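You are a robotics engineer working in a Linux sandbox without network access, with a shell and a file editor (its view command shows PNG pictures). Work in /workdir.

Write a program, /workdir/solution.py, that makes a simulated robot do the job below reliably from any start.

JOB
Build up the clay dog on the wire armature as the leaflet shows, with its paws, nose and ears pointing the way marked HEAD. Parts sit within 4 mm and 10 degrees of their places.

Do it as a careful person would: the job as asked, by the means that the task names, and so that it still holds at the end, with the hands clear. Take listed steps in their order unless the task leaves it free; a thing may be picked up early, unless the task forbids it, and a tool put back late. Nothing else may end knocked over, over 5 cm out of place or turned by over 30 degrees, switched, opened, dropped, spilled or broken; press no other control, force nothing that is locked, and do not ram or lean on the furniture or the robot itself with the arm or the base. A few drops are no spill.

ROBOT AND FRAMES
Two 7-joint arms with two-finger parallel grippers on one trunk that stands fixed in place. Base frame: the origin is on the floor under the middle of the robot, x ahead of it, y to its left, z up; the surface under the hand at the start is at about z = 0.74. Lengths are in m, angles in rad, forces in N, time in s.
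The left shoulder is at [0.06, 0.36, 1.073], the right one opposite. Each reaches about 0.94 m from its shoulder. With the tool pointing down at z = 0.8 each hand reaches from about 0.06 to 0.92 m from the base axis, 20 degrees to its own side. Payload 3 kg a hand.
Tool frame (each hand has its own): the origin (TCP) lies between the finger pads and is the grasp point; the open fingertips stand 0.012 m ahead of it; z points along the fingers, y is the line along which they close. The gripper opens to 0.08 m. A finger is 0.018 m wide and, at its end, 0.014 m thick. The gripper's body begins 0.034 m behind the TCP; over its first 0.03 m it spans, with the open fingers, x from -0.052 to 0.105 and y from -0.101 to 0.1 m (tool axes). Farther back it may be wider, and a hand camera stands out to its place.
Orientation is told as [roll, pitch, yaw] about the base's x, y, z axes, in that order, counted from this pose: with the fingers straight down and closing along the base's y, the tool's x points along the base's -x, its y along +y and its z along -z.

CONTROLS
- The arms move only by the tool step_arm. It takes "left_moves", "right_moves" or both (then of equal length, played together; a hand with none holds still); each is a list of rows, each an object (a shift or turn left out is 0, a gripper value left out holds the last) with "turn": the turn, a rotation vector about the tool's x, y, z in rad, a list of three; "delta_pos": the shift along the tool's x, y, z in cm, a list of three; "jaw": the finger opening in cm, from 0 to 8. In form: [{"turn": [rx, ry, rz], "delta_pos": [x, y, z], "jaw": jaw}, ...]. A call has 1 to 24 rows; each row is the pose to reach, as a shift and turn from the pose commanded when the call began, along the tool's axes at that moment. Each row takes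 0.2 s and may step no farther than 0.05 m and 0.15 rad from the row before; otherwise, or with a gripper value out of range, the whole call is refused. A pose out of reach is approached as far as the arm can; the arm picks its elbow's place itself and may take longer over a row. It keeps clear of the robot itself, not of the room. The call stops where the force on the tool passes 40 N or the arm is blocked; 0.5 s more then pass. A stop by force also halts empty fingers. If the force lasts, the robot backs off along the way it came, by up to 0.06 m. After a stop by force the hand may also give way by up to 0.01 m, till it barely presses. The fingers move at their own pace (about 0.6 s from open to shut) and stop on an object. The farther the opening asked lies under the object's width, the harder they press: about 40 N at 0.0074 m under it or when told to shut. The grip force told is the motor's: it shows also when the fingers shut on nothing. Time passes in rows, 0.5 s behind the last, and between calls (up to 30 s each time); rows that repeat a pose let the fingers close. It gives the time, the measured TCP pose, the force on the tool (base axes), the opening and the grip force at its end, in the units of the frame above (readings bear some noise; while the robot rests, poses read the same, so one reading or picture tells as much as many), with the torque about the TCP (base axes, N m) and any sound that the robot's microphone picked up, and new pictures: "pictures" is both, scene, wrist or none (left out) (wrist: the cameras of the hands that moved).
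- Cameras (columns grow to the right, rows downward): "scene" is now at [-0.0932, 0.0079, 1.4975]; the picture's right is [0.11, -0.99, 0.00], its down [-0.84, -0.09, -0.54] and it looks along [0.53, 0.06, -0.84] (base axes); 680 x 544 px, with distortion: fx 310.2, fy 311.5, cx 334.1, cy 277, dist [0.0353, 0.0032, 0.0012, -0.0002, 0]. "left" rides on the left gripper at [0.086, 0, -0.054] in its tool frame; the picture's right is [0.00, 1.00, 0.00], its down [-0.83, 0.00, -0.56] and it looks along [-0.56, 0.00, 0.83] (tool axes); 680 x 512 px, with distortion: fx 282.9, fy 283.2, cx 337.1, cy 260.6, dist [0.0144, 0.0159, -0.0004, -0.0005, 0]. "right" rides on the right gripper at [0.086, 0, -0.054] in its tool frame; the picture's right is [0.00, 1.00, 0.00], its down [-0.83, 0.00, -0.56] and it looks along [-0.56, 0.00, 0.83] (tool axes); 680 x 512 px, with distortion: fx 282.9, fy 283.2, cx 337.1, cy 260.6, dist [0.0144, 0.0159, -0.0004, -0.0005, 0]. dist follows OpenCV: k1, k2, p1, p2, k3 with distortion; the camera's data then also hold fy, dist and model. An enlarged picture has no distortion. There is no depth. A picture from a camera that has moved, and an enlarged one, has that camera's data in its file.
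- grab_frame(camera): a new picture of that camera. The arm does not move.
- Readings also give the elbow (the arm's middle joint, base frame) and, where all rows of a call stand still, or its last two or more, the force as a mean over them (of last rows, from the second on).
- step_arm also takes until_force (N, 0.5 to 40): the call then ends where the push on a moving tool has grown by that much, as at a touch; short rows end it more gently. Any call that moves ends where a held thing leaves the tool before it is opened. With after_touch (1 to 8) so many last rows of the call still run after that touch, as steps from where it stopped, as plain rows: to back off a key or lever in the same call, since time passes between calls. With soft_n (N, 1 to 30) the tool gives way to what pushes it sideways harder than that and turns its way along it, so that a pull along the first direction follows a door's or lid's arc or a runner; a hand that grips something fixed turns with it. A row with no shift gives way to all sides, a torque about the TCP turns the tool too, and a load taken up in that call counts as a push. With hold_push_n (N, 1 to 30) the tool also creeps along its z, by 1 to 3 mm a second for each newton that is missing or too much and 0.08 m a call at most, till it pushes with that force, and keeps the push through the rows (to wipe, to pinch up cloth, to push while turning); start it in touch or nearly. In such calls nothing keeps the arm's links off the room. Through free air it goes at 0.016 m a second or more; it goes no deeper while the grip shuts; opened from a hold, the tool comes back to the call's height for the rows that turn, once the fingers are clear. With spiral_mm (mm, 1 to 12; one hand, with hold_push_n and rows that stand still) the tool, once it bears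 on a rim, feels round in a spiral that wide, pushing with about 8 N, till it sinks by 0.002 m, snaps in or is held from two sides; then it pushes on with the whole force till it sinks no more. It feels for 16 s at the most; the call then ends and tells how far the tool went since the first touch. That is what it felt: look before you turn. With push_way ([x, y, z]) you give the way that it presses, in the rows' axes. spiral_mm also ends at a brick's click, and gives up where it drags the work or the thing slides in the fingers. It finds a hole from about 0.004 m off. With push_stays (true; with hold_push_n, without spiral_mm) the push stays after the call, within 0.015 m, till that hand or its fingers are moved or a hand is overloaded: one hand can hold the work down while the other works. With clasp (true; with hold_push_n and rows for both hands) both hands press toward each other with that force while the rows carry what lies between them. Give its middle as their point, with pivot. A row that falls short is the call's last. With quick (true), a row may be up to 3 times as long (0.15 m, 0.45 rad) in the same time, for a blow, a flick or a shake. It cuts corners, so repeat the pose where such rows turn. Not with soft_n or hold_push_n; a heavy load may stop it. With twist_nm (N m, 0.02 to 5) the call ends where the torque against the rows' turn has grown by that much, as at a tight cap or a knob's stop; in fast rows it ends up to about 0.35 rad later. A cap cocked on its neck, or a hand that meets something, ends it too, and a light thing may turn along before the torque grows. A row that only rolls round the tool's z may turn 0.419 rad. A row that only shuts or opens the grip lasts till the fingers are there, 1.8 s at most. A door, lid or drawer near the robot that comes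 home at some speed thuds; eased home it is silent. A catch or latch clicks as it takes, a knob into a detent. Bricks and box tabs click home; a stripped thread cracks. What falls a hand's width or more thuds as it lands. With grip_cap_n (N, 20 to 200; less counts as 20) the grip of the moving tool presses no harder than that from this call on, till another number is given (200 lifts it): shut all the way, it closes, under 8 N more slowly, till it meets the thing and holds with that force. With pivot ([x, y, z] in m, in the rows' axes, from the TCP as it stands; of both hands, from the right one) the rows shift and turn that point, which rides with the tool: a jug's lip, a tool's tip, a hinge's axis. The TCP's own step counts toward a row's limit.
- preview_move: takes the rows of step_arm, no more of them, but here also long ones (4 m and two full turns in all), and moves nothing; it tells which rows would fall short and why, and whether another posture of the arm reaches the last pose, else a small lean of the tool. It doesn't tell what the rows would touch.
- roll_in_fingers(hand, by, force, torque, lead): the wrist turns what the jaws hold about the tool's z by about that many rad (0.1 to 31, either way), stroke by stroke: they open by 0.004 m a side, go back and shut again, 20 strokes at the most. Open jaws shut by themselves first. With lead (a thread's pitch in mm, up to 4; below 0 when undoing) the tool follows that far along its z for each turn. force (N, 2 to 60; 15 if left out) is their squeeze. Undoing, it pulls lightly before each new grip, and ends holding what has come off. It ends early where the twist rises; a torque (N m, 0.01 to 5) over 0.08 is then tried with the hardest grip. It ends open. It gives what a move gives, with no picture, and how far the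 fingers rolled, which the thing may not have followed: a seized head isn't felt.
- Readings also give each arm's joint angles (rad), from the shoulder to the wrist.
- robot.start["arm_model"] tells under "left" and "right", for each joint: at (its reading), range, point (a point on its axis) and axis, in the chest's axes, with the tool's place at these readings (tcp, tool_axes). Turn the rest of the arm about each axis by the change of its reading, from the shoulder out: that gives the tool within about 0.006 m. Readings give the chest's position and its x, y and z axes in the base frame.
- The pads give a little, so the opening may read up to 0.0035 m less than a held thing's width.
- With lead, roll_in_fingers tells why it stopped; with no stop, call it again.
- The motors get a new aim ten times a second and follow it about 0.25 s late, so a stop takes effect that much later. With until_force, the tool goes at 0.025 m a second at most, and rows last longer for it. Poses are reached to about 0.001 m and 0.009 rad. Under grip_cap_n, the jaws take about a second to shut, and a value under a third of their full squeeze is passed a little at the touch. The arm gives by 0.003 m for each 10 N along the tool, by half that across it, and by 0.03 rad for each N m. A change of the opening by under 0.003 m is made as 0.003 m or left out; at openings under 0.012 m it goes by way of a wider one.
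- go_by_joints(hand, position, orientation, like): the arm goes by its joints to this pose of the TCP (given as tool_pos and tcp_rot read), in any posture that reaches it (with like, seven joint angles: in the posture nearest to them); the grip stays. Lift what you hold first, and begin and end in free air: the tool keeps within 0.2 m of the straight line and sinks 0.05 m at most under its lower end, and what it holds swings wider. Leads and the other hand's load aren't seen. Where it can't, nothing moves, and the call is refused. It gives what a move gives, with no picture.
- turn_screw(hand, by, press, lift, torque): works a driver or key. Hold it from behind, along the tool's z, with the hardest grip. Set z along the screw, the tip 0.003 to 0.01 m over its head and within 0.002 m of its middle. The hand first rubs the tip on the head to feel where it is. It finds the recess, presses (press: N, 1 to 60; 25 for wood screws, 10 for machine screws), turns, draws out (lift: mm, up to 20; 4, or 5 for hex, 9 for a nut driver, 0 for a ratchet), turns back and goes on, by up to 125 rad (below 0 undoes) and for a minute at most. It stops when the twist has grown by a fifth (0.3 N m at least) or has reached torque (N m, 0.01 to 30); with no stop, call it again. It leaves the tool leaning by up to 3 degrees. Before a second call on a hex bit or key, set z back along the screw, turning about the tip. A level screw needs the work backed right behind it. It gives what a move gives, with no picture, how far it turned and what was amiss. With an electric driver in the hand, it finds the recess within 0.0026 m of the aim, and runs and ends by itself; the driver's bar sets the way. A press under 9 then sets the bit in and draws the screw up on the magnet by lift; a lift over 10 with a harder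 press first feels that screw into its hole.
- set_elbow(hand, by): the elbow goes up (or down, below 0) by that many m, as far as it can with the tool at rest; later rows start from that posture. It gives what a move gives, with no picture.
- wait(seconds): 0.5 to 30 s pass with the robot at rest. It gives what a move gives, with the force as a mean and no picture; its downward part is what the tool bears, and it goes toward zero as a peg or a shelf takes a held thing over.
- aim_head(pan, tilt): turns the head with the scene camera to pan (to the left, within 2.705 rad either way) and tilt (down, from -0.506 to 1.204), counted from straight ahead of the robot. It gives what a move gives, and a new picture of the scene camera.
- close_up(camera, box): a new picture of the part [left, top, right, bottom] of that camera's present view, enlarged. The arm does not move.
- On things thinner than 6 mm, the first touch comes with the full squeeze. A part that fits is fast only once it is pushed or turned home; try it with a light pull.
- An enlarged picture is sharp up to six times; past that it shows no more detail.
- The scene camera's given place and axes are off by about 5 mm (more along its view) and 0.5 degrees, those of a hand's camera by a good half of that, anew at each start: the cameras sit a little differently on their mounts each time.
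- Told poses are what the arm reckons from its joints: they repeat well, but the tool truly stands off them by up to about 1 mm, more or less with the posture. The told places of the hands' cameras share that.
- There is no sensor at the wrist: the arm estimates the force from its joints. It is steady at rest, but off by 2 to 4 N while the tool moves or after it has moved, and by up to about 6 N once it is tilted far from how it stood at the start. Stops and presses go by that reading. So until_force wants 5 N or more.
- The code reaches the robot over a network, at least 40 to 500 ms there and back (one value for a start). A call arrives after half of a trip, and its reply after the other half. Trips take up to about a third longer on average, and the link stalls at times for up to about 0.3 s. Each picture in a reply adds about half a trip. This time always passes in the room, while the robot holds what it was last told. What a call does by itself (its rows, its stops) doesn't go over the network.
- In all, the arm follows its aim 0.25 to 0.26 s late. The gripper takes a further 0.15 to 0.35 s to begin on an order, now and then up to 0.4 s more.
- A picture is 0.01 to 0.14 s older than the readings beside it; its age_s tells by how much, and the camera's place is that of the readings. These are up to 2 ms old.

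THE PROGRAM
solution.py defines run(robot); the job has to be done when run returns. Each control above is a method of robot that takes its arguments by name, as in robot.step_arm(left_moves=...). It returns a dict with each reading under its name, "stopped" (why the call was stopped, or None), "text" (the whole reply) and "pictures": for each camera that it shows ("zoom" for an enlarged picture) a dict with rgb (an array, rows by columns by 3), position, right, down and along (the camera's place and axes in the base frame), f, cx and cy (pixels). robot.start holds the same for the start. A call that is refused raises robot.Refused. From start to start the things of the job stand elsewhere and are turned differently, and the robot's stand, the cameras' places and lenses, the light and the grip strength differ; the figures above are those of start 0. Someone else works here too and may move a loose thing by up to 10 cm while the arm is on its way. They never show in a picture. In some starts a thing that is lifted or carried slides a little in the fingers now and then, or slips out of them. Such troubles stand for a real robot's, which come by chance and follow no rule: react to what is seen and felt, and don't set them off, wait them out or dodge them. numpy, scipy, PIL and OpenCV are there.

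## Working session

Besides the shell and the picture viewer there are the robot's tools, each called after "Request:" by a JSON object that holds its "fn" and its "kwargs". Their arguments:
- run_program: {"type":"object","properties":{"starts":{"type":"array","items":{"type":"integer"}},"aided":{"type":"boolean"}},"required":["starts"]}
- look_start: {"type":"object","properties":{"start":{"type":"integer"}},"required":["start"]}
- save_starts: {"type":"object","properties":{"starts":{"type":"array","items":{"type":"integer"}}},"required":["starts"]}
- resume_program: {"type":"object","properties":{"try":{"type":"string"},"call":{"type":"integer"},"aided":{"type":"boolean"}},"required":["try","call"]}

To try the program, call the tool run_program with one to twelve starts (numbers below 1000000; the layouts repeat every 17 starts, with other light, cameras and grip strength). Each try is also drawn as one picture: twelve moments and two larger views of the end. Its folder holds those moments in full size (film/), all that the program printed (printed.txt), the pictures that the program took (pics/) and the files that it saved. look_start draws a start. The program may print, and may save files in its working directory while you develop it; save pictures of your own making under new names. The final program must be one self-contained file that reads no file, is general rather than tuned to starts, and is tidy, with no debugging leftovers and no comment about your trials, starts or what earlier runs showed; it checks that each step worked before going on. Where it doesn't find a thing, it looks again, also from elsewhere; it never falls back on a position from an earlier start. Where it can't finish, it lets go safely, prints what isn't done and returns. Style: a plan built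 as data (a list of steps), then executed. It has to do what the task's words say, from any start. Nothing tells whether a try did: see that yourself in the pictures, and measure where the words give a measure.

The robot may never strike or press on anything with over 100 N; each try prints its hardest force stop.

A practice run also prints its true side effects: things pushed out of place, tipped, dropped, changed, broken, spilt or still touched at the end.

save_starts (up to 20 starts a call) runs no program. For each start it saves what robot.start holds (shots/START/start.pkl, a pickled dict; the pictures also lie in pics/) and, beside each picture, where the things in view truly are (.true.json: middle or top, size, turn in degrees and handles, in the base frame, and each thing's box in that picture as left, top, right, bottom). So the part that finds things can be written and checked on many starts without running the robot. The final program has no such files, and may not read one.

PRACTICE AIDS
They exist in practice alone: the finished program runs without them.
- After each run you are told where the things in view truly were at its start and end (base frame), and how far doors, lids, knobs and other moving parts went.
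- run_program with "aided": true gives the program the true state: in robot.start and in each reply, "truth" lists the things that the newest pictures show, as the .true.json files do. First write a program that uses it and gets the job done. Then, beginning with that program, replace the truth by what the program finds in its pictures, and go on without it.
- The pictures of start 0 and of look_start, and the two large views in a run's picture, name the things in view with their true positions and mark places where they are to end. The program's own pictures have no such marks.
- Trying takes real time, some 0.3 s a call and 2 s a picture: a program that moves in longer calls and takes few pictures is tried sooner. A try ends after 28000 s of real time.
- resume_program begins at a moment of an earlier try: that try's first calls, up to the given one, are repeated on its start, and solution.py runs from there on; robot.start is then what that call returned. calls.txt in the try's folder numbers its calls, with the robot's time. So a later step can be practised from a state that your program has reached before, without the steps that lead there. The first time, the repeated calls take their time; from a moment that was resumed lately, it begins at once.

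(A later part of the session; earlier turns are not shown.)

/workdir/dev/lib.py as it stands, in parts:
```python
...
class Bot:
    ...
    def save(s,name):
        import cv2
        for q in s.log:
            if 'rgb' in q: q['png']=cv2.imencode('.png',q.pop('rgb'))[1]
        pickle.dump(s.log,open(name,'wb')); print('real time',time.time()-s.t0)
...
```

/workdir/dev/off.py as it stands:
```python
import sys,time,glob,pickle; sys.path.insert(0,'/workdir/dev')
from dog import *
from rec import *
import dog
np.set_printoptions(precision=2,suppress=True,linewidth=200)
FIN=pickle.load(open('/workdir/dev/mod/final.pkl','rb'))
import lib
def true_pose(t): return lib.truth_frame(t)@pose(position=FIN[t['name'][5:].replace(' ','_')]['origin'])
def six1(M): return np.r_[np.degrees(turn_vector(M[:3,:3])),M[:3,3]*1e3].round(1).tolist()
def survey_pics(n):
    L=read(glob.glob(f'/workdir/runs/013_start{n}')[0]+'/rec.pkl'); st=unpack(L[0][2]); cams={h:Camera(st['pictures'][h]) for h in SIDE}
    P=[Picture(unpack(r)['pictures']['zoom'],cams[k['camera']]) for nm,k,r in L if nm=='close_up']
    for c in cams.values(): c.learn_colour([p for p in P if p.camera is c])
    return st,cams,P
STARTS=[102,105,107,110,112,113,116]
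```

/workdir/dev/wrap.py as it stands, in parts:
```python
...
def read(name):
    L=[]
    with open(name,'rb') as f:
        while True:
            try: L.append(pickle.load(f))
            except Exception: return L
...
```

```bash
cd /workdir && sed -n 1330,1894p solution.py | head -c 29000
```

```text
            if move:
                return move
        goals = [trial for trial, move in onward.items() if move]
        trials = {trial: extra for trial, extra in trials.items() if trial not in goals}
        if not goals:
            break
    return None


def find_tipping(arms, start, spots, limit, detours):
    """A move that lays a part on a side next to the one on which it lies, to settle as it will."""
    sides = righting(circle(12) @ start.frame[:2, :3])
    return find_staging(arms, start, [], spots, limit, rests=[(side, 0.25) for side in sides], detours=detours)


# ------------------------------------------------------------------------------------------ motion

class Trouble(Exception):
    """An attempt has failed in a way that another attempt may mend."""


class Unfinished(Exception):
    """The job cannot be carried on."""


class Body:
    """Moves the arms and takes pictures."""

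    def __init__(self, robot):
        self.robot, self.reading = robot, robot.start
        self.arms = {hand: Arm(robot.start, hand) for hand in SIDE}
        self.cameras = {hand: Camera(robot.start["pictures"][hand]) for hand in SIDE}
        self.parked = set()

    def tool(self, hand):
        rotation = Rotation.from_euler("xyz", self.reading[hand + "_tcp_rot"]).as_matrix()
        return pose(rotation @ POINTING_DOWN, self.reading[hand + "_tool_pos"])

    def opening(self, hand):
        return self.reading[hand + "_grip_width"]

    def holds(self, hand):
        return self.opening(hand) > 0.004 and self.reading[hand + "_grip_force"] > 5

    def joints(self, hand):
        return np.array(self.reading[hand + "_joint angles"])

    def wait(self, seconds=0.5):
        self.reading = self.robot.wait(seconds=seconds)

    def slide(self, hand, *goals, step=0.04, jaw=None, **options):
        """Moves in straight lines through the goals. Gives the reason for a stop, or None."""
        self.parked.discard(hand)
        corners = (self.tool(hand),) + goals
        way = np.concatenate([between(start, goal, step) for start, goal in zip(corners, goals)])
        for first in range(0, len(way), 22):
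            rows = [{"turn": turn_vector(row[:3, :3]).tolist(), "delta_pos": (100 * row[:3, 3]).tolist()}
                    for row in inverse(self.tool(hand)) @ way[first:first + 22]]
            if jaw is not None:
                rows[0]["jaw"] = 100 * float(min(jaw, FULL_OPEN))
            self.reading = self.robot.step_arm(**{hand + "_moves": rows}, **options)
            if self.reading["stopped"]:
                return self.reading["stopped"]
        return None

    def reach(self, hand, *goals, **options):
        """Slides through the goals, and makes sure that the last one is reached."""
        for way in (goals, goals[-1:]):
            stopped = self.slide(hand, *way, **options)
            miss = inverse(goals[-1]) @ self.tool(hand)
            if stopped:
                break
            if np.linalg.norm(miss[:3, 3]) < 0.002 and np.linalg.norm(turn_vector(miss[:3, :3])) < 0.02:
                return
        raise Trouble(f"the {hand} hand did not get there: {stopped or 'out of reach'}")

    def come_down(self, hand, joints, tool, height, **options):
        """Goes by way of a posture at travel height to that height over a pose."""
        self.travel(hand, joints)
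        clear, goal = way_up(self.arms[hand], tool[None])[0, 0], raised(tool, height)
        self.reach(hand, *([clear] if clear[2, 3] > goal[2, 3] else []), goal, **options)

    def set_jaw(self, hand, opening):
        row = {"jaw": 100 * float(min(opening, FULL_OPEN))}
        self.reading = self.robot.step_arm(**{hand + "_moves": [row]}, grip_cap_n=GRIP_FORCE)
        self.wait()

    def rise(self, hand):
        """Goes straight up until the hand is clear of all that stands on the table."""
        tool = self.tool(hand)
        if tool[2, 3] < TRAVEL - 0.03:
            return self.slide(hand, *way_up(self.arms[hand], tool[None])[0])
        return None

    def swing(self, hand, joints):
        """Goes by the joints to a posture at travel height, if need be by way of easier ones."""
        self.parked.discard(hand)
        arm = self.arms[hand]
        home = arm.best(pose(facing(0), [[0.5, 0.3 * SIDE[hand], TRAVEL + 0.05]]))[0][0]
        stops = [np.r_[home[:6], end[6]] for end in (self.joints(hand), joints)]
        for route in ([joints], [home, joints], stops + [(stops[1] + joints) / 2, joints]):
            try:
                for stop in route:
                    goal = arm.forward(stop[None])[0][0]
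                    angles = Rotation.from_matrix(goal[:3, :3] @ POINTING_DOWN).as_euler("xyz")
                    self.reading = self.robot.go_by_joints(hand=hand, position=goal[:3, 3].tolist(),
                                                           orientation=angles.tolist(), like=stop.tolist())
                    if self.reading["stopped"]:
                        raise Trouble(f"the {hand} arm was stopped on its way: {self.reading['stopped']}")
                return
            except self.robot.Refused:
                continue
        raise Trouble(f"the {hand} arm found no way")

    def park(self, hand):
        if hand not in self.parked:
            self.rise(hand)
            self.swing(hand, self.arms[hand].parked)
            self.parked.add(hand)

    def travel(self, hand, joints):
        """Takes one arm to a posture at travel height, with the other out of the way."""
        self.rise(hand)
        self.park(OTHER[hand])
        self.swing(hand, joints)

    def picture(self, hand, target, radius, fingers=False):
        """An enlarged picture of a ball around the target; the fingers are left out unless asked for."""
        camera, tool = self.cameras[hand], self.tool(hand)
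        box = camera.box(apply(inverse(tool), target), radius, fingers)
        shot = self.robot.close_up(camera=hand, box=box)["pictures"]["zoom"]
        return Picture(shot, camera, (tool, self.opening(hand)) if fingers else None)

    def viewpoints(self, target, count, relief, elevations=(42, 55, 75)):
        """Hands and postures at travel height that see the target from directions far apart."""
        options = []
        for hand, arm in self.arms.items():
            tools, ways = [], []
            for elevation in np.radians(elevations):
                for azimuth in np.radians(np.arange(0, 360, 30)):
                    axes = facing(azimuth, max(np.radians(52) - elevation, 0))
                    offset = axes @ CAMERA_AT
                    way = np.array([np.cos(azimuth), np.sin(azimuth), -np.tan(elevation)])
                    eye = target + way * (TRAVEL + offset[2] - target[2]) / way[2]
                    within = 0.2 < (eye - offset)[0] < 0.78 and abs(eye[1]) < 0.66
                    if within and not (relief and relief.hides(target, eye)):
                        tools.append(pose(axes, eye - offset))
                        ways.append(unit(way))
            if tools:
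                joints, strain = arm.best(np.array(tools))
                strain[arm.cramped(joints)] = np.inf
                options += [(hand, *option) for option in zip(joints, strain, ways) if option[1] < 4]
        chosen = []
        while options and len(chosen) < count:
            def merit(option):
                hand, _, strain, way = option
                apart = min([np.linalg.norm(way - other[3]) for other in chosen], default=1)
                new_hand = bool(chosen) and all(hand != other[0] for other in chosen)
                return apart + 0.5 * way[2] - 0.06 * strain - 0.12 * new_hand
            chosen.append(options.pop(int(np.argmax([merit(option) for option in options]))))
        return [(hand, joints) for hand, joints, _, _ in chosen]

    def look(self, targets, radius, count, relief=None, **options):
        """Pictures of each target from several sides, taken along a short round."""
        views = [(*view, target) for target in targets
                 for view in self.viewpoints(target, count, relief, **options)]
        pictures = []
        while views:
            effort = [np.abs(joints - self.joints(hand)).max() + 9 * (hand in self.parked)
                      for hand, joints, _ in views]
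            hand, joints, target = views.pop(int(np.argmin(effort)))
            try:
                self.travel(hand, joints)
            except Trouble:
                continue
            self.wait()
            pictures.append(self.picture(hand, target, radius))
        return pictures


def way_up(arm, tools):
    """For each tool pose the corners of its way to travel height: straight up, then over to the top."""
    clear = raised(tools, np.maximum(1.1 - tools[:, 2, 3], 0.02))
    return np.stack([clear, arm.above(tools)], 1)


# -------------------------------------------------------------------------------------------- work

class Builder:
    """Carries out the steps of the plan."""

    ATTEMPTS = 12
    SEARCH = np.c_[np.vstack([[0, 0], 0.002 * circle(6)]), np.zeros(7)]

    def __init__(self, robot):
        self.body = Body(robot)
        self.shapes = {name: Shape(name) for name in MODELS}
        self.scene = None
        self.offsets = {hand: np.zeros(3) for hand in SIDE}
        self.shunned = []

    # Looking.

    def overview(self, **options):
        rows = [[np.array([x, y, MAT_TOP]) for y in (-0.4, -0.14, 0.14, 0.4)] for x in (0.34, 0.64, 0.88)]
        return self.body.look(rows[0] + rows[1], 0.24, 4, **options) + self.body.look(rows[2], 0.24, 1, **options)

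    def map_table(self):
        for elevations in ((42, 55, 75), (48, 65, 85)):
            pictures = self.overview(elevations=elevations)
            for camera in self.body.cameras.values():
                camera.learn_colour([picture for picture in pictures if picture.camera is camera] or pictures)
            armature = find_armature(pictures)
            if armature is not None:
                break
        else:
            raise Unfinished("the armature was not found")
        self.scene = Scene(pictures, armature, self.shapes)
        near = {hand: self.near_views(hand) for hand in SIDE}
        self.scene.armature = fit_armature(pictures + sum(near.values(), []), armature, (0.004, 0.002, 0.002))[0]
        for hand, views in near.items():
            self.offsets[hand] = sum(picture.shift for picture in views) / (len(views) + 1) * np.array([1, 1, 0])
        self.scene.survey(pictures, AREA[0] + 0.03, AREA[1] - 0.03)

    def near_views(self, hand):
        """Pictures of the armature from close by, which also show by how much this arm errs there."""
        body, relief = self.body, self.scene.relief()
        place = Place(None, raised(self.scene.armature, 0.06), relief)
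        axes = facing(np.arange(6) * np.pi / 3 + np.pi / 6)
        views = pose(axes, axes @ (-0.24 * CAMERA_AXES[:, 2] - CAMERA_AT))
        pictures = []
        for view, joints, cost in zip(views, *place.postures(body.arms[hand], views)):
            blocked = place.lift(relief.widened(0.015), BODY_SKIN, view[:3, :3], view[None, :3, 3], np.zeros(1))
            if cost < 2 and not blocked:
                with suppress(Trouble):
                    body.come_down(hand, joints, place.frame @ view, 0)
                    body.wait()
                    pictures.append(body.picture(hand, place.frame[:3, 3], 0.11))
        return pictures

    def look_around(self, spot, reach, views=5):
        pictures = self.body.look([spot], reach + 0.025, views, self.scene.relief())
        self.scene.survey(pictures, spot[:2] - reach, spot[:2] + reach, spot if reach < 0.1 else None)
        return pictures

    def find(self, name):
        """The loose parts of that name, seen from close by. If one is not where it was, the search widens."""
        known = partial(self.scene.called, name)
        expected = sum(len(step.seats) for step in PLAN if step.part == name)
        expected -= sum(part.shape.name == name for part in self.scene.built)
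        for search in range(4):
            spots, found = [part.centre for part in known()], []
            for spot in spots:
                pictures = self.look_around(spot, 0.06)
                for part in known():
                    if np.abs(part.centre - spot)[:2].max() < 0.06:
                        views = best_views(pictures, part.skin)
                        found.append(best_fit(part.shape, views, spun(part.shape, part.frame)))
                        self.scene.loose[self.scene.loose.index(part)] = found[-1]
            found = [part for part in known() if part in found]
            if len(found) >= expected or found and search >= 2:
                return found
            if search == 0 and spots:
                for spot in spots:
                    self.look_around(spot, 0.15, 6)
            if search < 3 and (search or len(known()) < expected):
                pictures = self.overview(elevations=np.array([42, 55, 75]) + 4 * search)
                self.scene.survey(pictures, AREA[0] + 0.03, AREA[1] - 0.03)
                for lump in lumps(self.scene.strays)[-3:]:
                    if len(lump) > 30 and len(known()) < expected:
                        self.look_around(lump.mean(0), 0.06, 6)
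        raise Unfinished(f"the {name} was not found")

    def measure(self, hand, shape, grip):
        """Shows the held part to the other hand's camera from three sides. Gives the true grip."""
        body, other = self.body, OTHER[hand]
        spot = SHOW_AT * [1, SIDE[hand], 1]
        shown = body.arms[hand].best(pose(facing(0), [spot]))[0][0]
        axes = facing(SIDE[hand] * np.pi / 2, np.radians(60))
        stand = pose(axes, [spot - 0.02 * UP - axes @ (0.235 * CAMERA_AXES[:, 2] + CAMERA_AT)])
        postures = [np.r_[shown[:6], roll] for roll in (-2.9, -0.8, 1.3)]
        postures = postures if body.joints(hand)[6] < -0.8 else postures[::-1]
        body.travel(hand, postures[0])
        body.swing(other, body.arms[other].best(stand)[0][0])
        pictures, held = [], inverse(grip)
        for posture in postures:
            if pictures:
                body.swing(hand, posture)
            body.wait()
            tool = body.tool(hand)
            pictures.append(body.picture(other, apply(tool @ held, shape.centre), shape.radius + 0.015))
            pictures[-1].holder, pictures[-1].screen = tool, (tool, body.opening(hand))
        fits = [fit_part(shape, pictures, frame) for frame in spun(shape, held)]
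        if max(fit.match for fit in fits) < 0.7:
            pivots = pose(turn(np.outer([0, -0.3, 0.3, -0.7, 0.7], [0, 1, 0]))) @ held
            fits += [fit_part(shape, pictures, frame, reaches=(0.012, 0.012, 0.008, 0.005, 0.003, 0.002, 0.001))
                     for frame in pivots]
        part = max(fits, key=lambda fit: fit.match - 0.06 * np.linalg.norm(turn_vector((grip @ fit.frame)[:3, :3])))
        if part.match < 0.35:
            raise Trouble(f"the {shape.name} is not seen in the fingers")
        return inverse(part.frame)

    def inspect(self, step, frame):
        """Where a part is that has been let go at this pose on the armature; None if it is not there."""
        scene, shape = self.scene, self.shapes[step.part]
        centre = apply(frame, shape.centre)
        pictures = self.body.look([centre], shape.radius + 0.02, 6, scene.relief(), elevations=(24, 33, 42, 55, 75))
        for picture in pictures:
            scene.mark_blind(picture, centre)
        turned = frame @ pose(turn_z(np.radians([0, -15, 15, -35, 35])))
        part = best_fit(shape, pictures, turned, reaches=(0.003, 0.002, 0.0015, 0.001, 0.001),
                        spread=(0.005, 0.005, 0.2, 0.0015, 0.0015, 0.0015), on_clay=True)
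        return part if part.match > 0.3 and np.mean([is_there(part, picture) for picture in pictures]) > 0.4 else None

    # Choosing.

    def seats(self, step):
        """The seats of a step that are still empty. Those on another part's pegs follow that part."""
        base = self.scene.armature
        if step.on:
            carrier = next(part for part in self.scene.built if part.shape.name == step.on)
            meant = np.array(next(other for other in PLAN if other.part == step.on).seats[0]) / 1000
            base = carrier.frame @ pose(position=-meant)
        angle = np.clip(self.scene.askew(base), -0.05, 0.05)
        axes = turn_z(angle) @ self.scene.armature[:3, :3]
        return [pose(axes, spot) for spot in apply(base, np.array(step.seats) / 1000)
                if not any(part.shape.name == step.part and np.linalg.norm(part.frame[:3, 3] - spot) < 0.01
                           for part in self.scene.built)]

    def choose(self, step, parts, detours):
        """The next move: to a seat if a good grip allows it, else to the table to make room for one.

        Of a pair, one that does not stand upright goes first, while both seats are still free. The more
        detours by way of the table have been made, the more leeway is given."""
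        scene, arms, shape = self.scene, self.body.arms, self.shapes[step.part]
        starts = [Place(shape, part.frame, scene.relief(part), self.shunned) for part in parts]
        starts = [start for start in starts if not start.covered()]
        lying = [start for start in starts if start.frame[2, 2] < 0.7]
        for start in starts:
            move = start.frame[2, 2] < -0.7 and find_tipping(arms, start, scene.free_spots(start), 9, detours)
            if move:
                return move
        relief, entry = scene.relief(), step.peg_top / 1000 - step.seats[0][2] / 1000
        leeways = LEEWAYS[min(len(detours) // 3, 2):]
        for group, (limit, drop, depth) in product(filter(None, [lying, starts]), leeways):
            drop = min(drop, entry / 3)
            goals, turned = ([Place(shape, seat @ pose(turn_z(angle)), relief, self.shunned, drop, entry)
                              for angle in np.radians(angles) for seat in self.seats(step)]
                             for angles in ([0], [40, -40, 80, -80, 120, -120, 160, -160] * step.spins))
            move = cheapest_move(arms, group, goals, limit)
            for start in group:
                move = move or find_staging(arms, start, goals, scene.free_spots(start), limit, depth, detours=detours)
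            for goal in turned:
                move = move or cheapest_move(arms, group, [goal], limit)
            if move:
                return move
        for start in lying:
            move = find_tipping(arms, start, scene.free_spots(start), LEEWAYS[-1][0], detours)
            if move:
                return move
        distances = [min(cKDTree(part.skin).query(other.skin[::10])[0].min() for part in parts)
                     for other in scene.loose]
        for distance, other in sorted(zip(distances, scene.loose), key=lambda pair: pair[0]):
            move = distance < 0.07 and other not in parts and self.aside(other)
            if move:
                return move
        raise Trouble(f"no grip was found on the {shape.name}")

    def aside(self, part):
        """A move that takes a loose part to a free spot, if there is one."""
        start = Place(part.shape, part.frame, self.scene.relief(part), self.shunned)
        return not start.covered() and find_staging(self.body.arms, start, [], self.scene.free_spots(start), 16)

    def hemmed_in(self, step):
        """The loose parts of a step that will be hard to take once the dog stands in the way."""
        scene, arms, shape = self.scene, self.body.arms, self.shapes[step.part]
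        dog = scene.ground.plus(apply(scene.armature, dog_skin(self.shapes, PLAN[:PLAN.index(step) + 1])))
        parts = []
        for part in scene.called(step.part):
            away = Anywhere(shape, part.frame[:3, :3], 0.005)
            now = find_move(arms, Place(shape, part.frame, scene.ground), away, 14)
            if now and not find_move(arms, Place(shape, part.frame, dog), away, now.cost + 5):
                parts.append(part)
        return parts

    # Handling.

    def aim(self, hand, tool):
        return pose(position=-self.offsets[hand]) @ tool

    @contextmanager
    def trying(self, tool):
        """Remembers a tool pose as one to avoid if trouble arises with it."""
        try:
            yield tool
        except Trouble:
            self.shunned.append(tool)
            raise

    def grasp(self, move):
        body, hand, shape = self.body, move.hand, move.start.shape
        part = Part(shape, move.start.frame)
        with self.trying(self.aim(hand, part.frame @ move.grip)) as tool:
            body.come_down(hand, move.joints, tool, 0.1, jaw=move.opening)
            picture = body.picture(hand, part.centre, shape.radius + 0.02, fingers=True)
            self.scene.mark_blind(picture)
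            if not is_there(part, picture):
                raise Trouble(f"the {shape.name} is no longer where it was")
            body.reach(hand, raised(tool, 0.015), until_force=8)
            body.reach(hand, tool, step=0.004, until_force=8)
            body.set_jaw(hand, 0)
            if not -0.005 < body.opening(hand) - move.width < 0.004:
                body.set_jaw(hand, move.opening)
                raise Trouble(f"the fingers missed the {shape.name}")

    def lower(self, move, grip):
        """Lowers the held part to its goal, feeling for the wire or peg if there is one."""
        body, hand, goal, entry = self.body, move.hand, move.goal, move.goal.entry
        for judged, width in ((grip, body.opening(hand) + 0.001), (move.grip, move.width)):
            cost, opening, drop = goal.judge(judged[:3, :3], judged[None, :3, 3], np.array([width]),
                                             goal.drop + 0.003)[:, 0]
            joints, strain = goal.postures(body.arms[hand], judged[None])
            if cost + strain[0] < np.inf and alike(judged, grip):
                break
        else:
            self.shunned.append(move.start.frame @ move.grip)
            raise Trouble(f"the {goal.shape.name} sits badly in the fingers")
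        with self.trying(self.aim(hand, goal.frame @ grip)) as tool:
            body.come_down(hand, joints[0], tool, entry + 0.02)
            for shift in self.SEARCH:
                line = pose(position=shift) @ tool
                body.reach(hand, raised(line, entry + 0.004), step=0.01)
                body.slide(hand, raised(line, max(entry - 0.009, drop - 0.001)), step=0.002, until_force=7)
                height = body.tool(hand)[2, 3] - tool[2, 3]
                if not body.holds(hand):
                    raise Trouble(f"the {goal.shape.name} slipped")
                if not entry or height < entry - 0.004:
                    break
                body.reach(hand, raised(body.tool(hand), 0.004), step=0.01)
            else:
                return False
            for slack in (0.001, 0.01, 0.01, 0.01):
                if entry and body.tool(hand)[2, 3] > tool[2, 3] + drop + slack:
                    body.slide(hand, raised(line, drop - 0.001), step=0.005, until_force=10)
        self.let_go(hand, opening)
        return True

    def let_go(self, hand, opening):
        self.body.set_jaw(hand, opening)
        self.body.slide(hand, raised(self.body.tool(hand), 0.03), step=0.01)
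        self.body.rise(hand)

    def put_back(self, move):
        """Sets a part that is still in the fingers down where it was taken."""
        body, hand = self.body, move.hand
        if body.holds(hand):
            tool = self.aim(hand, move.start.frame @ move.grip)
            with suppress(Trouble):
                body.come_down(hand, move.joints, tool, 0.06)
                body.slide(hand, tool, step=0.004, until_force=6)
        self.let_go(hand, move.opening + 0.004)

    def carry(self, move):
        """Takes a part that is in the fingers to its goal; if that fails, back to where it was."""
        body, hand, shape = self.body, move.hand, move.start.shape
        try:
            body.slide(hand, raised(body.tool(hand), 0.03), step=0.015) or body.rise(hand)
            grip = move.grip
            for _ in range(3):
                if not body.holds(hand):
                    raise Trouble(f"the {shape.name} slipped")
                grip = self.measure(hand, shape, grip)
                if self.lower(move, grip):
                    return
            raise Trouble(f"the {shape.name} does not go on")
        except (Trouble, body.robot.Refused):
            self.put_back(move)
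            raise

    def straighten(self, step, part):
        """Turns a part on its wire or peg until it points the right way. Gives where it is then."""
        scene = self.scene
        for _ in range(7):
            error = scene.askew(part.frame)
            if abs(error) < np.radians(4):
                break
            start, goal = (Place(part.shape, part.frame @ pose(turn_z(angle)), scene.relief(), self.shunned)
                           for angle in (0, np.clip(-error, -1, 1)))
            move = find_move(self.body.arms, start, goal, 20)
            if move is None:
                break
            with suppress(Trouble):
                self.grasp(move)
                self.body.slide(move.hand, self.aim(move.hand, goal.frame @ move.grip), until_force=10)
            self.let_go(move.hand, move.opening)
            part = self.inspect(step, goal.frame) or part
        return part

    def perform(self, step, move):
        """Makes a move, and notes where the part is afterwards."""
        scene, shape, frame = self.scene, move.goal.shape, move.goal.frame
        self.grasp(move)
        try:
            self.carry(move)
        except Trouble:
            if not (move.goal.entry and self.inspect(step, frame)):
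                raise
        scene.loose = [part for part in scene.loose if part.frame is not move.start.frame]
        if not move.goal.entry:
            scene.loose.append(Part(shape, frame))
            return
        part = self.inspect(step, frame)
        if part is None:
            raise Trouble(f"the {shape.name} is not seen on its seat")
        scene.built.append(self.straighten(step, part))

    def prepare(self, step):
        """Moves the parts of a step out of any nook that the growing dog would close."""
        for _ in range(3):
            if not self.hemmed_in(step):
                return
            self.find(step.part)
            for move in filter(None, map(self.aside, self.hemmed_in(step))):
                with suppress(Trouble):
                    self.perform(step, move)

    def build(self, step):
        """Fills the seats of a step."""
        detours = []
        for _ in range(self.ATTEMPTS * len(step.seats)):
            try:
                move = self.choose(step, self.find(step.part), detours)
                self.perform(step, move)
                detours = [] if move.goal.entry else detours + [move.goal]
            except Trouble as trouble:
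                print(f"Trying again, as {trouble}.")
            if not self.seats(step):
                return
        raise Unfinished(f"the {step.part} could not be put on")

    def withdraw(self):
        for hand in SIDE:
            with suppress(Trouble):
                self.body.rise(hand)
        for hand in SIDE:
            with suppress(Trouble):
                self.body.park(hand)


def run(robot):
    builder, steps = Builder(robot), list(PLAN)
    try:
        builder.withdraw()
        builder.map_table()
        for step in steps:
            builder.prepare(step)
        while steps:
            builder.build(steps[0])
            steps.pop(0)
        crooked = [part.shape.name for part in builder.scene.built
                   if abs(builder.scene.askew(part.frame)) > np.radians(10)]
        print(f"All parts are on, but not turned straight: {', '.join(crooked)}." if crooked else "The dog is built.")
    except (Unfinished, robot.Refused) as reason:
        print(f"Stopped, as {reason}. Not done: {', '.join(step.part for step in steps)}.")
    builder.withdraw()
```

```bash
cd /workdir && ls runs | tail -30; d=$(ls -d runs/*021* | head -1); echo $d; ls $d | head -30; cat dev/rp.py
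```

```text
017_start159
017_start160
017_start162
017_start163
017_start166
017_start167
017_start168
017_start169
018_start170
018_start171
018_start172
018_start173
018_start174
018_start175
018_start178
018_start181
018_start182
018_start185
019_start170
020_start170
021_start187
021_start190
021_start192
021_start193
021_start194
021_start196
021_start197
021_start200
021_start201
021_start203
runs/021_start187
calls.txt
film
film.png
pics
printed.txt
solution.py
"""replay helpers"""
from i1 import *
class Run:
    def __init__(s,run):
        s.dir=run if '/' in run else sorted(glob.glob('/workdir/runs/*_start'+run))[-1]; s.L,s.F=run_pics(s.dir)
    def at(s,call):
        (c,name,z),g=wrap.state(s.dir,call); B=wrap.thaw(z,g); s.B=B; s.cams=z['cams']; s.n=c; s.step=[p for p in PLAN if p.part==name][0]
        def look(targets,radius,count,relief=None,**o):
            k=sum(len(B.body.viewpoints(t,count,relief,**o)) for t in targets); idx=[i for i in s.F if i>s.n][:k]; s.n=idx[-1]; s.last=[s.pic(i) for i in idx]; s.idx=idx; return s.last
        B.body.look=look; return B
    def pic(s,i): return picture(s.L,s.F,i,s.cams)
    def truth(s,i,name):
        return [t for t in s.L[i][2].get('truth') or [] if t['name']=='clay '+name]
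    def tool(s,i,h):
        b=Body.__new__(Body); b.reading=s.L[i][2]; return b.tool(h)
def sheet(P,parts=(),name='a',cols=3,w=440,blind=False):
    ims=[]
    for p in P:
        im=p.rgb.copy()
        if blind: im[p.blind]=im[p.blind]*.6+[0,0,100]
        for q in parts:
            try:
                for u in q.shape.outline(p,p.holder@q.frame,.002)[1]: cv2.circle(im,tuple(u.round().astype(int)),1,(0,255,255),-1)
            except Exception: pass
        ims.append(cv2.resize(im,(w,w*3//4),interpolation=cv2.INTER_AREA))
    ims+=[ims[0]*0]*(-len(ims)%cols); cv2.imwrite(f'/workdir/v/{name}.png',np.vstack([np.hstack(ims[i:i+cols]) for i in range(0,len(ims),cols)])[...,::-1])
def show(S,name=None): print([(p.shape.name,(p.centre*1e3).round().astype(int).tolist(),round(float(p.match),2)) for p in S.loose if name in(None,p.shape.name)])
```

```bash
cd /workdir && ls runs/021_start187/film; python3 -c "
from PIL import Image
import glob
for d in sorted(glob.glob('runs/021_*')):
    im=Image.open(d+'/film.png'); print(d, im.size, len(glob.glob(d+'/pics/*.png')), open(d+'/calls.txt').read().strip().split('\n')[-1][:80])
"; sed -n 1,200p dev/wrap.py
```

```text
00_0s.png
01_46s.png
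02_124s.png
03_200s.png
04_447s.png
05_691s.png
06_952s.png
07_1176s.png
08_1612s.png
09_1994s.png
10_2585s.png
11_2809s.png
runs/021_start187 (1280, 1000) 362 1508 2808.7 s go_by_joints
runs/021_start190 (1280, 1000) 369 1512 3023.7 s go_by_joints
runs/021_start192 (1280, 1000) 438 1820 3502.7 s go_by_joints
runs/021_start193 (1280, 1000) 354 1462 2686.6 s go_by_joints
runs/021_start194 (1280, 1000) 413 1744 3306.4 s go_by_joints
runs/021_start196 (1280, 1000) 497 1838 3209.6 s go_by_joints
runs/021_start197 (1280, 1000) 369 1546 2592.2 s go_by_joints
runs/021_start200 (1280, 1000) 387 1629 2870.0 s go_by_joints
runs/021_start201 (1280, 1000) 331 1374 2627.7 s go_by_joints
runs/021_start203 (1280, 1000) 425 1783 3326.8 s go_by_joints
"""dev only: runs dog.py with logging, recording and state snapshots"""
import sys,os,time,pickle,copy,traceback,resource,importlib
os.environ['OMP_NUM_THREADS']=os.environ['OPENBLAS_NUM_THREADS']='1'
import dog
from dog import *
cv2.setNumThreads(1)
np.set_printoptions(precision=1,suppress=True,linewidth=200)
def slim(r):
    r=dict(r); r['pictures']={k:{a:b for a,b in p.items() if a!='rgb'} for k,p in (r.get('pictures') or {}).items()}; return r
class Rec:
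    def __init__(s,rb):
        s.rb=rb; s.start=rb.start; s.Refused=rb.Refused; s.f=open('rec.pkl','wb'); s.n=0; s.t=0; s.put(('start',{},slim(rb.start)))
    def put(s,x): pickle.dump(x,s.f); s.f.flush()
    def __getattr__(s,name):
        def call(**kw):
            s.n+=1
            try: r=getattr(s.rb,name)(**kw)
            except s.rb.Refused as e: s.put((name,kw,str(e))); dog.note('  refused',name,str(e)[:100]); raise
            s.t=r.get('time_s',s.t); s.put((name,kw,slim(r)))
            if r.get('stopped') or 'thud' in r['text']: dog.note('  STOP',name,str(r.get('stopped'))[:110],'THUD' if 'thud' in r['text'] else '')
            return r
        return call
def desc(m):
    out=''
    for pl in (m.start,m.goal):
        R=pl.frame[:3,:3]@m.grip[:3,:3]; c,o,d=pl.judge(m.grip[:3,:3],m.grip[None,:3,3],np.array([m.width]),pl.drop)[:,0]
        out+=' | (%.3f %.3f) up%3.0f tilt%+3.0f roll%+3.0f az%4.0f c%.1f drop%.0f'%(*pl.frame[:2,3],np.degrees(np.arccos(pl.frame[2,2].clip(-1,1))),np.degrees(np.arctan2(R[2,0],-R[2,2])),np.degrees(np.arcsin(R[2,1])),np.degrees(np.arctan2(-R[0,1],R[1,1])),c,d*1e3)
    return '%.1f %s w%.0f'%(m.cost,m.hand[0],m.width*1e3)+out
def freeze(B):
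    S=B.scene; f=lambda L:[(p.shape.name,p.frame,p.match) for p in L]
    d={k:v for k,v in S.__dict__.items() if k not in('shapes','loose','built','ground')}
    return dict(d=d,loose=f(S.loose),built=f(S.built),cams=copy.deepcopy(B.body.cameras),arms=B.body.arms,offsets=dict(B.offsets),shunned=list(B.shunned))
def thaw(z,ground,B=None,shapes={}):
    if not shapes: shapes.update({n:Shape(n) for n in MODELS})
    if B is None: B=Builder.__new__(Builder); B.body=Body.__new__(Body)
    B.shapes=shapes; S=Scene.__new__(Scene); S.__dict__.update(z['d']); S.shapes=shapes; S.ground=Relief(ground)
    S.loose,S.built=[[Part(shapes[n],F,m) for n,F,m in z[k]] for k in('loose','built')]
    B.scene=S; B.body.cameras=z['cams']; B.body.arms=z['arms']; [setattr(a,'side',SIDE[h]) for h,a in z['arms'].items()]; B.offsets=z['offsets']; B.shunned=z['shunned']; return B
def read(name):
    L=[]
    with open(name,'rb') as f:
        while True:
            try: L.append(pickle.load(f))
            except Exception: return L
def state(run,call):
    L=[z for z in read(run+'/states.pkl') if z[0]<=call]; return L[-1],np.load(run+'/ground.npz')['g']
def main(robot,resume=None,until=None):
    r=Rec(robot); log=open('log.txt','w'); t0=time.time()
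    def note(*a):
        if a[0]=='ATTEMPT': snap(*a[1:]); a=(a[0],a[2].part)
        print('%d %.0fs c%.0f'%(r.n,r.t,time.process_time()),*[desc(x) if isinstance(x,Move) else x for x in a],file=log,flush=True)
    dog.note=note
    import builtins
    def pr(*a): note('PRINT',*a); builtins.print(r.n,*a)
    dog.print=pr
    sf=open('states.pkl','wb')
    def snap(B,step):
        if not os.path.exists('ground.npz'): np.savez_compressed('ground.npz',g=B.scene.ground.heights); note('armature',six(pose(turn_z(np.pi/2)),B.scene.armature),{h:v*1e3 for h,v in B.offsets.items()},len(B.scene.loose))
        pickle.dump((r.n,step.part,freeze(B)),sf); sf.flush()
        if step.part==until: raise Unfinished('dev stop')
    prep=Builder.prepare
    def prepare(B,step):
        if step is PLAN[0]: snap(B,step)
        prep(B,step)
    Builder.prepare=prepare
    if resume:
        (n,part,z),g=state(*resume)
        def init(B,rb):
            B.body=Body.__new__(Body); B.body.robot=rb; B.body.reading=rb.wait(seconds=.5); B.body.parked=set(); thaw(z,g,B)
        Builder.__init__=init; Builder.map_table=lambda B:None; Builder.prepare=lambda B,s:None
        k=[s.part for s in PLAN].index(part); build=Builder.build
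        Builder.build=lambda B,step:build(B,step) if PLAN.index(step)>=k else None
    try: dog.run(r)
    except Exception: note(traceback.format_exc()); print(traceback.format_exc()[-900:])
    print('calls',r.n,'sim %.0f cpu %.0f real %.0f rss %d'%(r.t,time.process_time(),time.time()-t0,resource.getrusage(0).ru_maxrss/1e3))

def relief_image(S,centre=None,half=.2,zoom=2):
    H=S.relief().widened(.001).heights
    im=cv2.applyColorMap((np.sqrt((H-.739)/.36).clip(0,1)*255).astype(np.uint8),cv2.COLORMAP_TURBO)
    cv2.polylines(im,[((S.edge[:,0]-AREA[0])*1000)[:,::-1].astype(np.int32)],True,(255,255,255),1)
    im[S.ground.cells(S.strays)]=255
    if centre is not None:
        im=np.pad(im,((300,300),(300,300),(0,0))); i,j=((np.array(centre)[:2]-AREA[0])*1000+300).astype(int); h=int(half*1000); im=im[i-h:i+h,j-h:j+h]
    return cv2.resize(im[::-1,::-1],None,fx=zoom,fy=zoom,interpolation=cv2.INTER_NEAREST if zoom>=1 else cv2.INTER_AREA)
```

View /workdir/runs/021_start200/film.png

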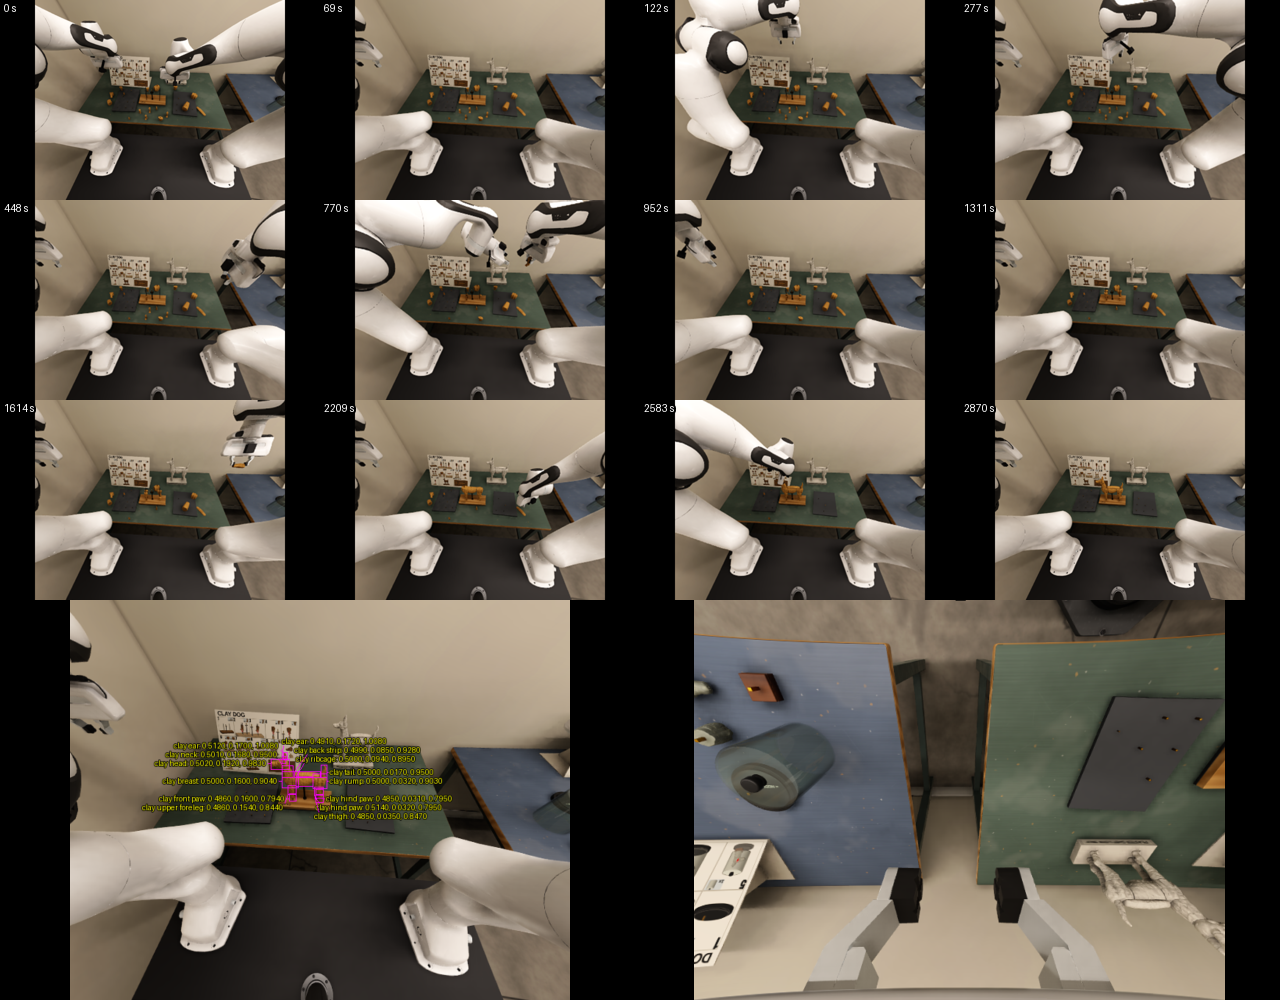

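```bash
cd /workdir && python3 -c "
from PIL import Image, ImageDraw
import glob
ds=[d for d in sorted(glob.glob('runs/021_*')) if '196' not in d]
W,H=426,320
sheet=Image.new('RGB',(3*W,3*H))
for k,d in enumerate(ds):
    f=sorted(glob.glob(d+'/pics/*.png'),key=lambda s:int(s.split('/')[-1].split('_')[0]))[-2]
    im=Image.open(f).convert('RGB').resize((W,H)); ImageDraw.Draw(im).text((5,5),d[-3:],fill=(255,255,0)); sheet.paste(im,((k%3)*W,(k//3)*H))
sheet.save('v/ends021.png')
"
```

```text
(no output)
```

View /workdir/v/ends021.png

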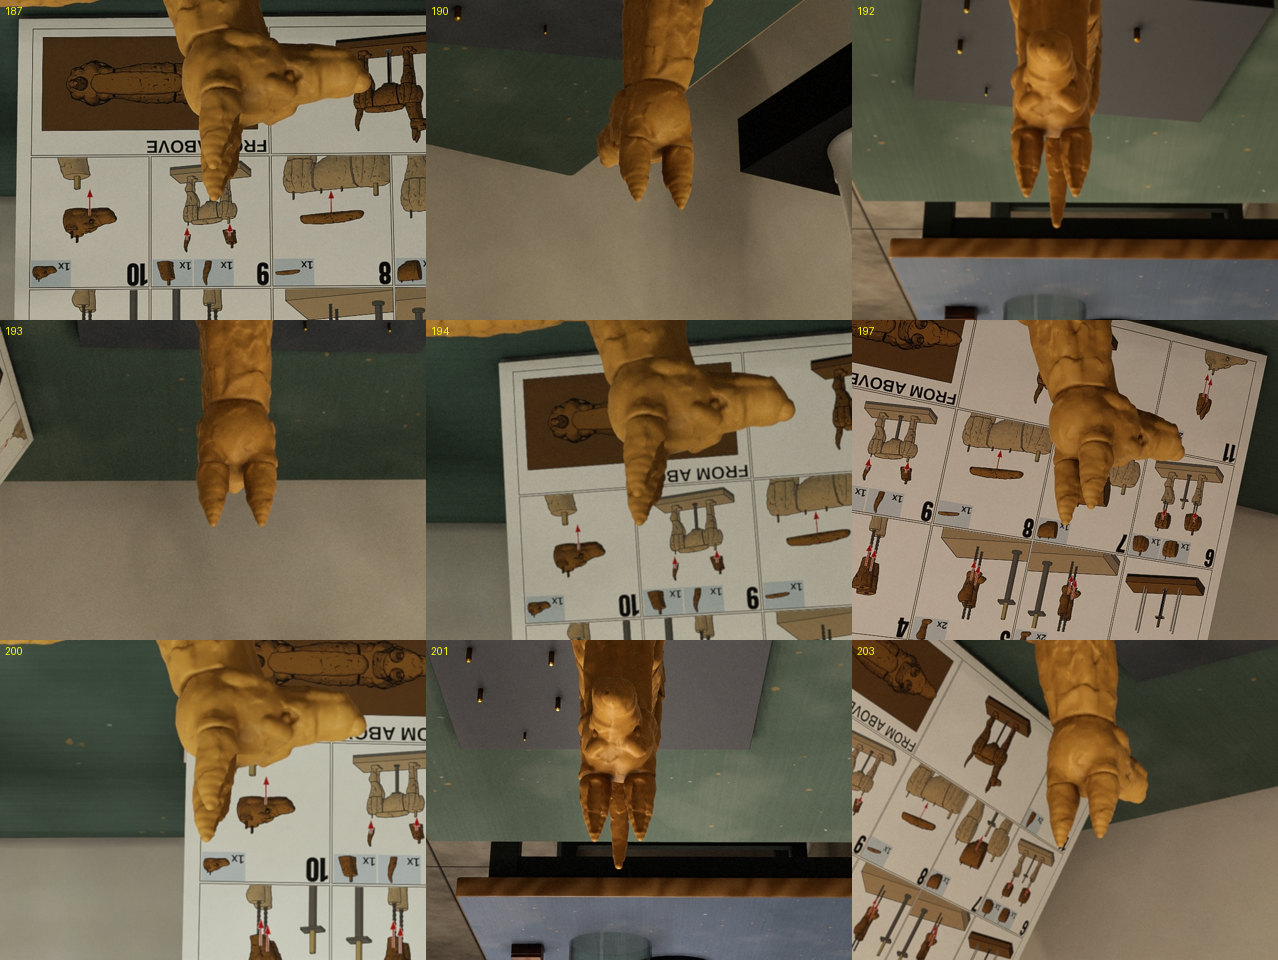

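```bash
cd /workdir && cat runs/021_start196/printed.txt; sed -n 1095,1165p runs/021_start196/calls.txt | cut -c1-150; ls runs/021_start196/pics | awk -F_ '$1>=1040 && $1<=1160' | grep png | tr '\n' ' '
```

```text
Trying again, as the thigh slipped.
Trying again, as the left arm was stopped on its way: stopped (left hand): the held thing left the tool; the commanded pose is now the measured one.
Stopped, as the thigh was not found. Not done: thigh, rump, breast, ribcage, back strip, tail, neck, head, ear.
1095 2107.2 s wait
1096 2107.4 s close_up
1097 2109.6 s go_by_joints
1098 2110.8 s wait
1099 2111.0 s close_up
1100 2117.0 s go_by_joints
1101 2118.2 s wait
1102 2118.5 s close_up
1103 2120.6 s go_by_joints
1104 2121.8 s wait
1105 2122.0 s close_up
1106 2126.5 s go_by_joints
1107 2127.7 s wait
1108 2127.9 s close_up
1109 2131.8 s go_by_joints
1110 2133.0 s wait
1111 2133.2 s close_up
1112 2137.1 s go_by_joints
1113 2139.4 s go_by_joints
1114 2140.6 s wait
1115 2140.9 s close_up
1116 2143.1 s go_by_joints
1117 2144.3 s wait
1118 2144.6 s close_up
1119 2148.2 s go_by_joints
1120 2149.5 s wait
1121 2149.7 s close_up
1122 2153.4 s go_by_joints
1123 2154.6 s wait
1124 2154.8 s close_up
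1125 2162.1 s go_by_joints
1126 2163.4 s wait
1127 2163.6 s close_up
1128 2167.4 s go_by_joints
1129 2170.2 s go_by_joints
1130 2171.4 s wait
1131 2171.6 s close_up
1132 2175.1 s go_by_joints
1133 2176.4 s wait
1134 2176.6 s close_up
1135 2180.2 s go_by_joints
1136 2181.4 s wait
1137 2181.7 s close_up
1138 2183.6 s go_by_joints
1139 2184.8 s wait
1140 2185.0 s close_up
1141 2188.1 s go_by_joints
1142 2189.3 s wait
1143 2189.5 s close_up
1144 2194.8 s go_by_joints
1145 2196.0 s wait
1146 2196.2 s close_up
1147 2199.8 s go_by_joints
1148 2202.1 s go_by_joints
1149 2203.3 s wait
1150 2203.6 s close_up
1151 2205.8 s go_by_joints
1152 2207.1 s wait
1153 2207.3 s close_up
1154 2211.1 s go_by_joints
1155 2212.3 s wait
1156 2212.5 s close_up
1157 2216.2 s go_by_joints
1158 2217.4 s wait
1159 2217.6 s close_up
1160 2224.9 s go_by_joints
1161 2226.1 s wait
1162 2226.3 s close_up
1163 2230.1 s go_by_joints
1164 2233.7 s go_by_joints
1165 2234.9 s wait
1040_zoom.png 1044_zoom.png 1047_zoom.png 1050_zoom.png 1053_zoom.png 1057_zoom.png 1060_zoom.png 1063_zoom.png 1066_zoom.png 1070_zoom.png 1080_zoom.png 1083_zoom.png 1086_zoom.png 1098_zoom.png 1101_zoom.png 1105_zoom.png 1108_zoom.png 1111_zoom.png 1114_zoom.png 1117_zoom.png 1121_zoom.png 1125_zoom.png 1128_zoom.png 1131_zoom.png 1141_zoom.png 1144_zoom.png 1147_zoom.png 1155_zoom.png 1158_zoom.png 
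```

```bash
cd /workdir && cat dev/h3.py | head -60; cat dev/h4.py | head -60; cat dev/i1.py | head -60; ls runs/018_start171
```

```text
from g4 import *
import time
rng=np.random.default_rng(0)
for run,call in (('170',1307),('173',1318),('181',1344),('175',1557)):
  R=Run(run); B=R.at(call); print(run,R.step.part,B.scene.armature[:2,3].round(2).tolist()); sh=B.shapes['ear']; S=B.scene
  base=list(S.loose)
  for r,f in sh.rests:
    if r[2,2]>.9: continue
    for k in range(2):
        spot=np.array([rng.uniform(.33,.42),rng.choice([-1,1])*rng.uniform(.2,.4),0]); spot[2]=S.ground.at(spot)
        p=Part(sh,sh.resting(turn(rng.normal(0,.03,3))@turn_z(rng.uniform(0,6.3))@r,spot)); S.loose=[p]; t=time.time()
        try: m=B.choose(R.step,[p],[]); print(np.round(r[2],1).tolist(),'seat' if m.goal.entry else 'stage','yaw%4.0f'%np.degrees(heading(inverse(S.armature)@m.goal.frame)),wrap.desc(m),'%.0fs'%(time.time()-t),flush=True)
        except Trouble as e: print(np.round(r[2],1).tolist(),e)
from g4 import *
np.set_printoptions(precision=2)
for run,call in (('170',1307),('170',1367),('170',1427),('170',1488),('173',1318),('173',1378),('136',1423),('122',1527)):
  R=Run(run); B=R.at(call); m=B.choose(R.step,B.find('ear'),[]); print(run,call,'seat' if m.goal.entry else 'stage','yaw%4.0f'%np.degrees(heading(inverse(B.scene.armature)@m.goal.frame)),wrap.desc(m),flush=True)
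  if m.goal.entry:
    arm=B.body.arms[m.hand]; top=m.goal.postures(arm,m.grip[None])[0][0]; print('  top',top)
    spot=SHOW_AT*[1,SIDE[m.hand],1]; shown=arm.best(pose(facing(0),[spot]))[0][0]
    for roll in (-2.9,1.3):
        Q=np.linspace(np.r_[shown[:6],roll],top,20); c,r=arm.balls(Q); T=arm.forward(Q)[0]
        print('  lowest ball %.3f hand %.3f'%((c[...,2]-r).min(),apply(T,BODY_SKIN[:,:3])[...,2].min()))
    q=arm.solve((m.goal.frame@m.grip)[None],top[None],40,.02)[0]; c,r=arm.balls(q); print('  at seat',q[0],'\n',c[0].round(2).tolist())
from off import *
import wrap,re
from PIL import Image
def run_pics(run):
    L=wrap.read(run+'/rec.pkl'); files=sorted(glob.glob(run+'/pics/*_zoom.png'),key=lambda f:int(f.split('/')[-1].split('_')[0]))
    idx=[i for i,(nm,k,r) in enumerate(L) if nm=='close_up']; assert len(idx)==len(files),(len(idx),len(files))
    return L,dict(zip(idx,files))
def picture(L,F,i,cams):
    nm,k,r=L[i]; s=dict(r['pictures']['zoom']); s['rgb']=np.array(Image.open(F[i]).convert('RGB')); return Picture(s,cams[k['camera']])
def inspections(run):
    L,F=run_pics(run); out=[]
    for line in open(run+'/log.txt'):
        m=re.match(r'(\d+) \S+ \S+ inspect (.*?) (\[.*\]) (\S+)',line)
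        if m:
            n=int(m[1]); (c,name,z),g=wrap.state(run,n-1); B=wrap.thaw(z,g); idx=[i for i in F if i<=n][-5:]
            P=[picture(L,F,i,z['cams']) for i in idx]
            mid=np.linalg.lstsq(np.vstack([np.eye(3)-np.outer(w,w) for w in ways(P)]),np.concatenate([(np.eye(3)-np.outer(w,w))@p.eye for w,p in zip(ways(P),P)]),rcond=None)[0]
            T=[t for i in idx for t in (L[i][2].get('truth') or []) if t['name']=='clay '+m[2]]
            yield n,m[2],eval(m[3]),B,P,T,mid
def ways(P): return [unit(p.frame[:3,:3]@np.r_[(p.size/2-p.centre)/p.focal,1]) for p in P]
if __name__=='__main__':
  for n,name,res,B,P,T,mid in inspections(sys.argv[1]):
    S=B.scene; shape=S.shapes[name]; step=[s for s in PLAN if s.part==name][0]
    seat=min(B.seats(step),key=lambda s:np.linalg.norm(apply(s,shape.centre)-mid))
    t=min(T,key=lambda t:np.linalg.norm(np.array(t['centre'])-mid)) if T else None
    for p in P: S.mark_blind(p,apply(seat,shape.centre))
    s=''
    for oc in (True,False):
        q=best_fit(shape,P,seat@pose(turn_z(np.radians([0,-15,15,-35,35]))),reaches=(0.003,0.002,0.0015,0.001,0.001),spread=(0.02,0.02,0.2,0.0015,0.0015,0.0015),on_clay=oc)
        s+=' %s %.2f'%(six1(inverse(seat)@q.frame),q.match)
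    print(n,name,'true',t and (t['yaw']+90,t['tilt']),s,flush=True)
calls.txt
film
film.png
ground.npz
log.txt
pics
printed.txt
rec.pkl
solution.py
states.pkl
```

```bash
cd /workdir && cat runs/021_start196/pics/1141_zoom.json | head -c 700; python3 -c "
from PIL import Image, ImageDraw
ns=[1070,1080,1083,1086,1117,1128,1131,1141,1144,1147,1155,1158]
W,H=400,300
sheet=Image.new('RGB',(4*W,3*H))
for k,n in enumerate(ns):
    im=Image.open('runs/021_start196/pics/%d_zoom.png'%n).convert('RGB').resize((W,H)); ImageDraw.Draw(im).text((5,5),str(n),fill=(255,255,0)); sheet.paste(im,((k%4)*W,(k//4)*H))
sheet.save('v/f196.png')
"
```

```text
{"position": [0.5003, 0.0357, 1.1319], "right": [-1.0, 0.0003, -0.0006], "down": [-0.0005, -0.0734, 0.9974], "along": [0.0003, 0.9974, 0.0734], "f": 1235.0, "cx": 353.3, "cy": 265.7, "age_s": 0.091}
```

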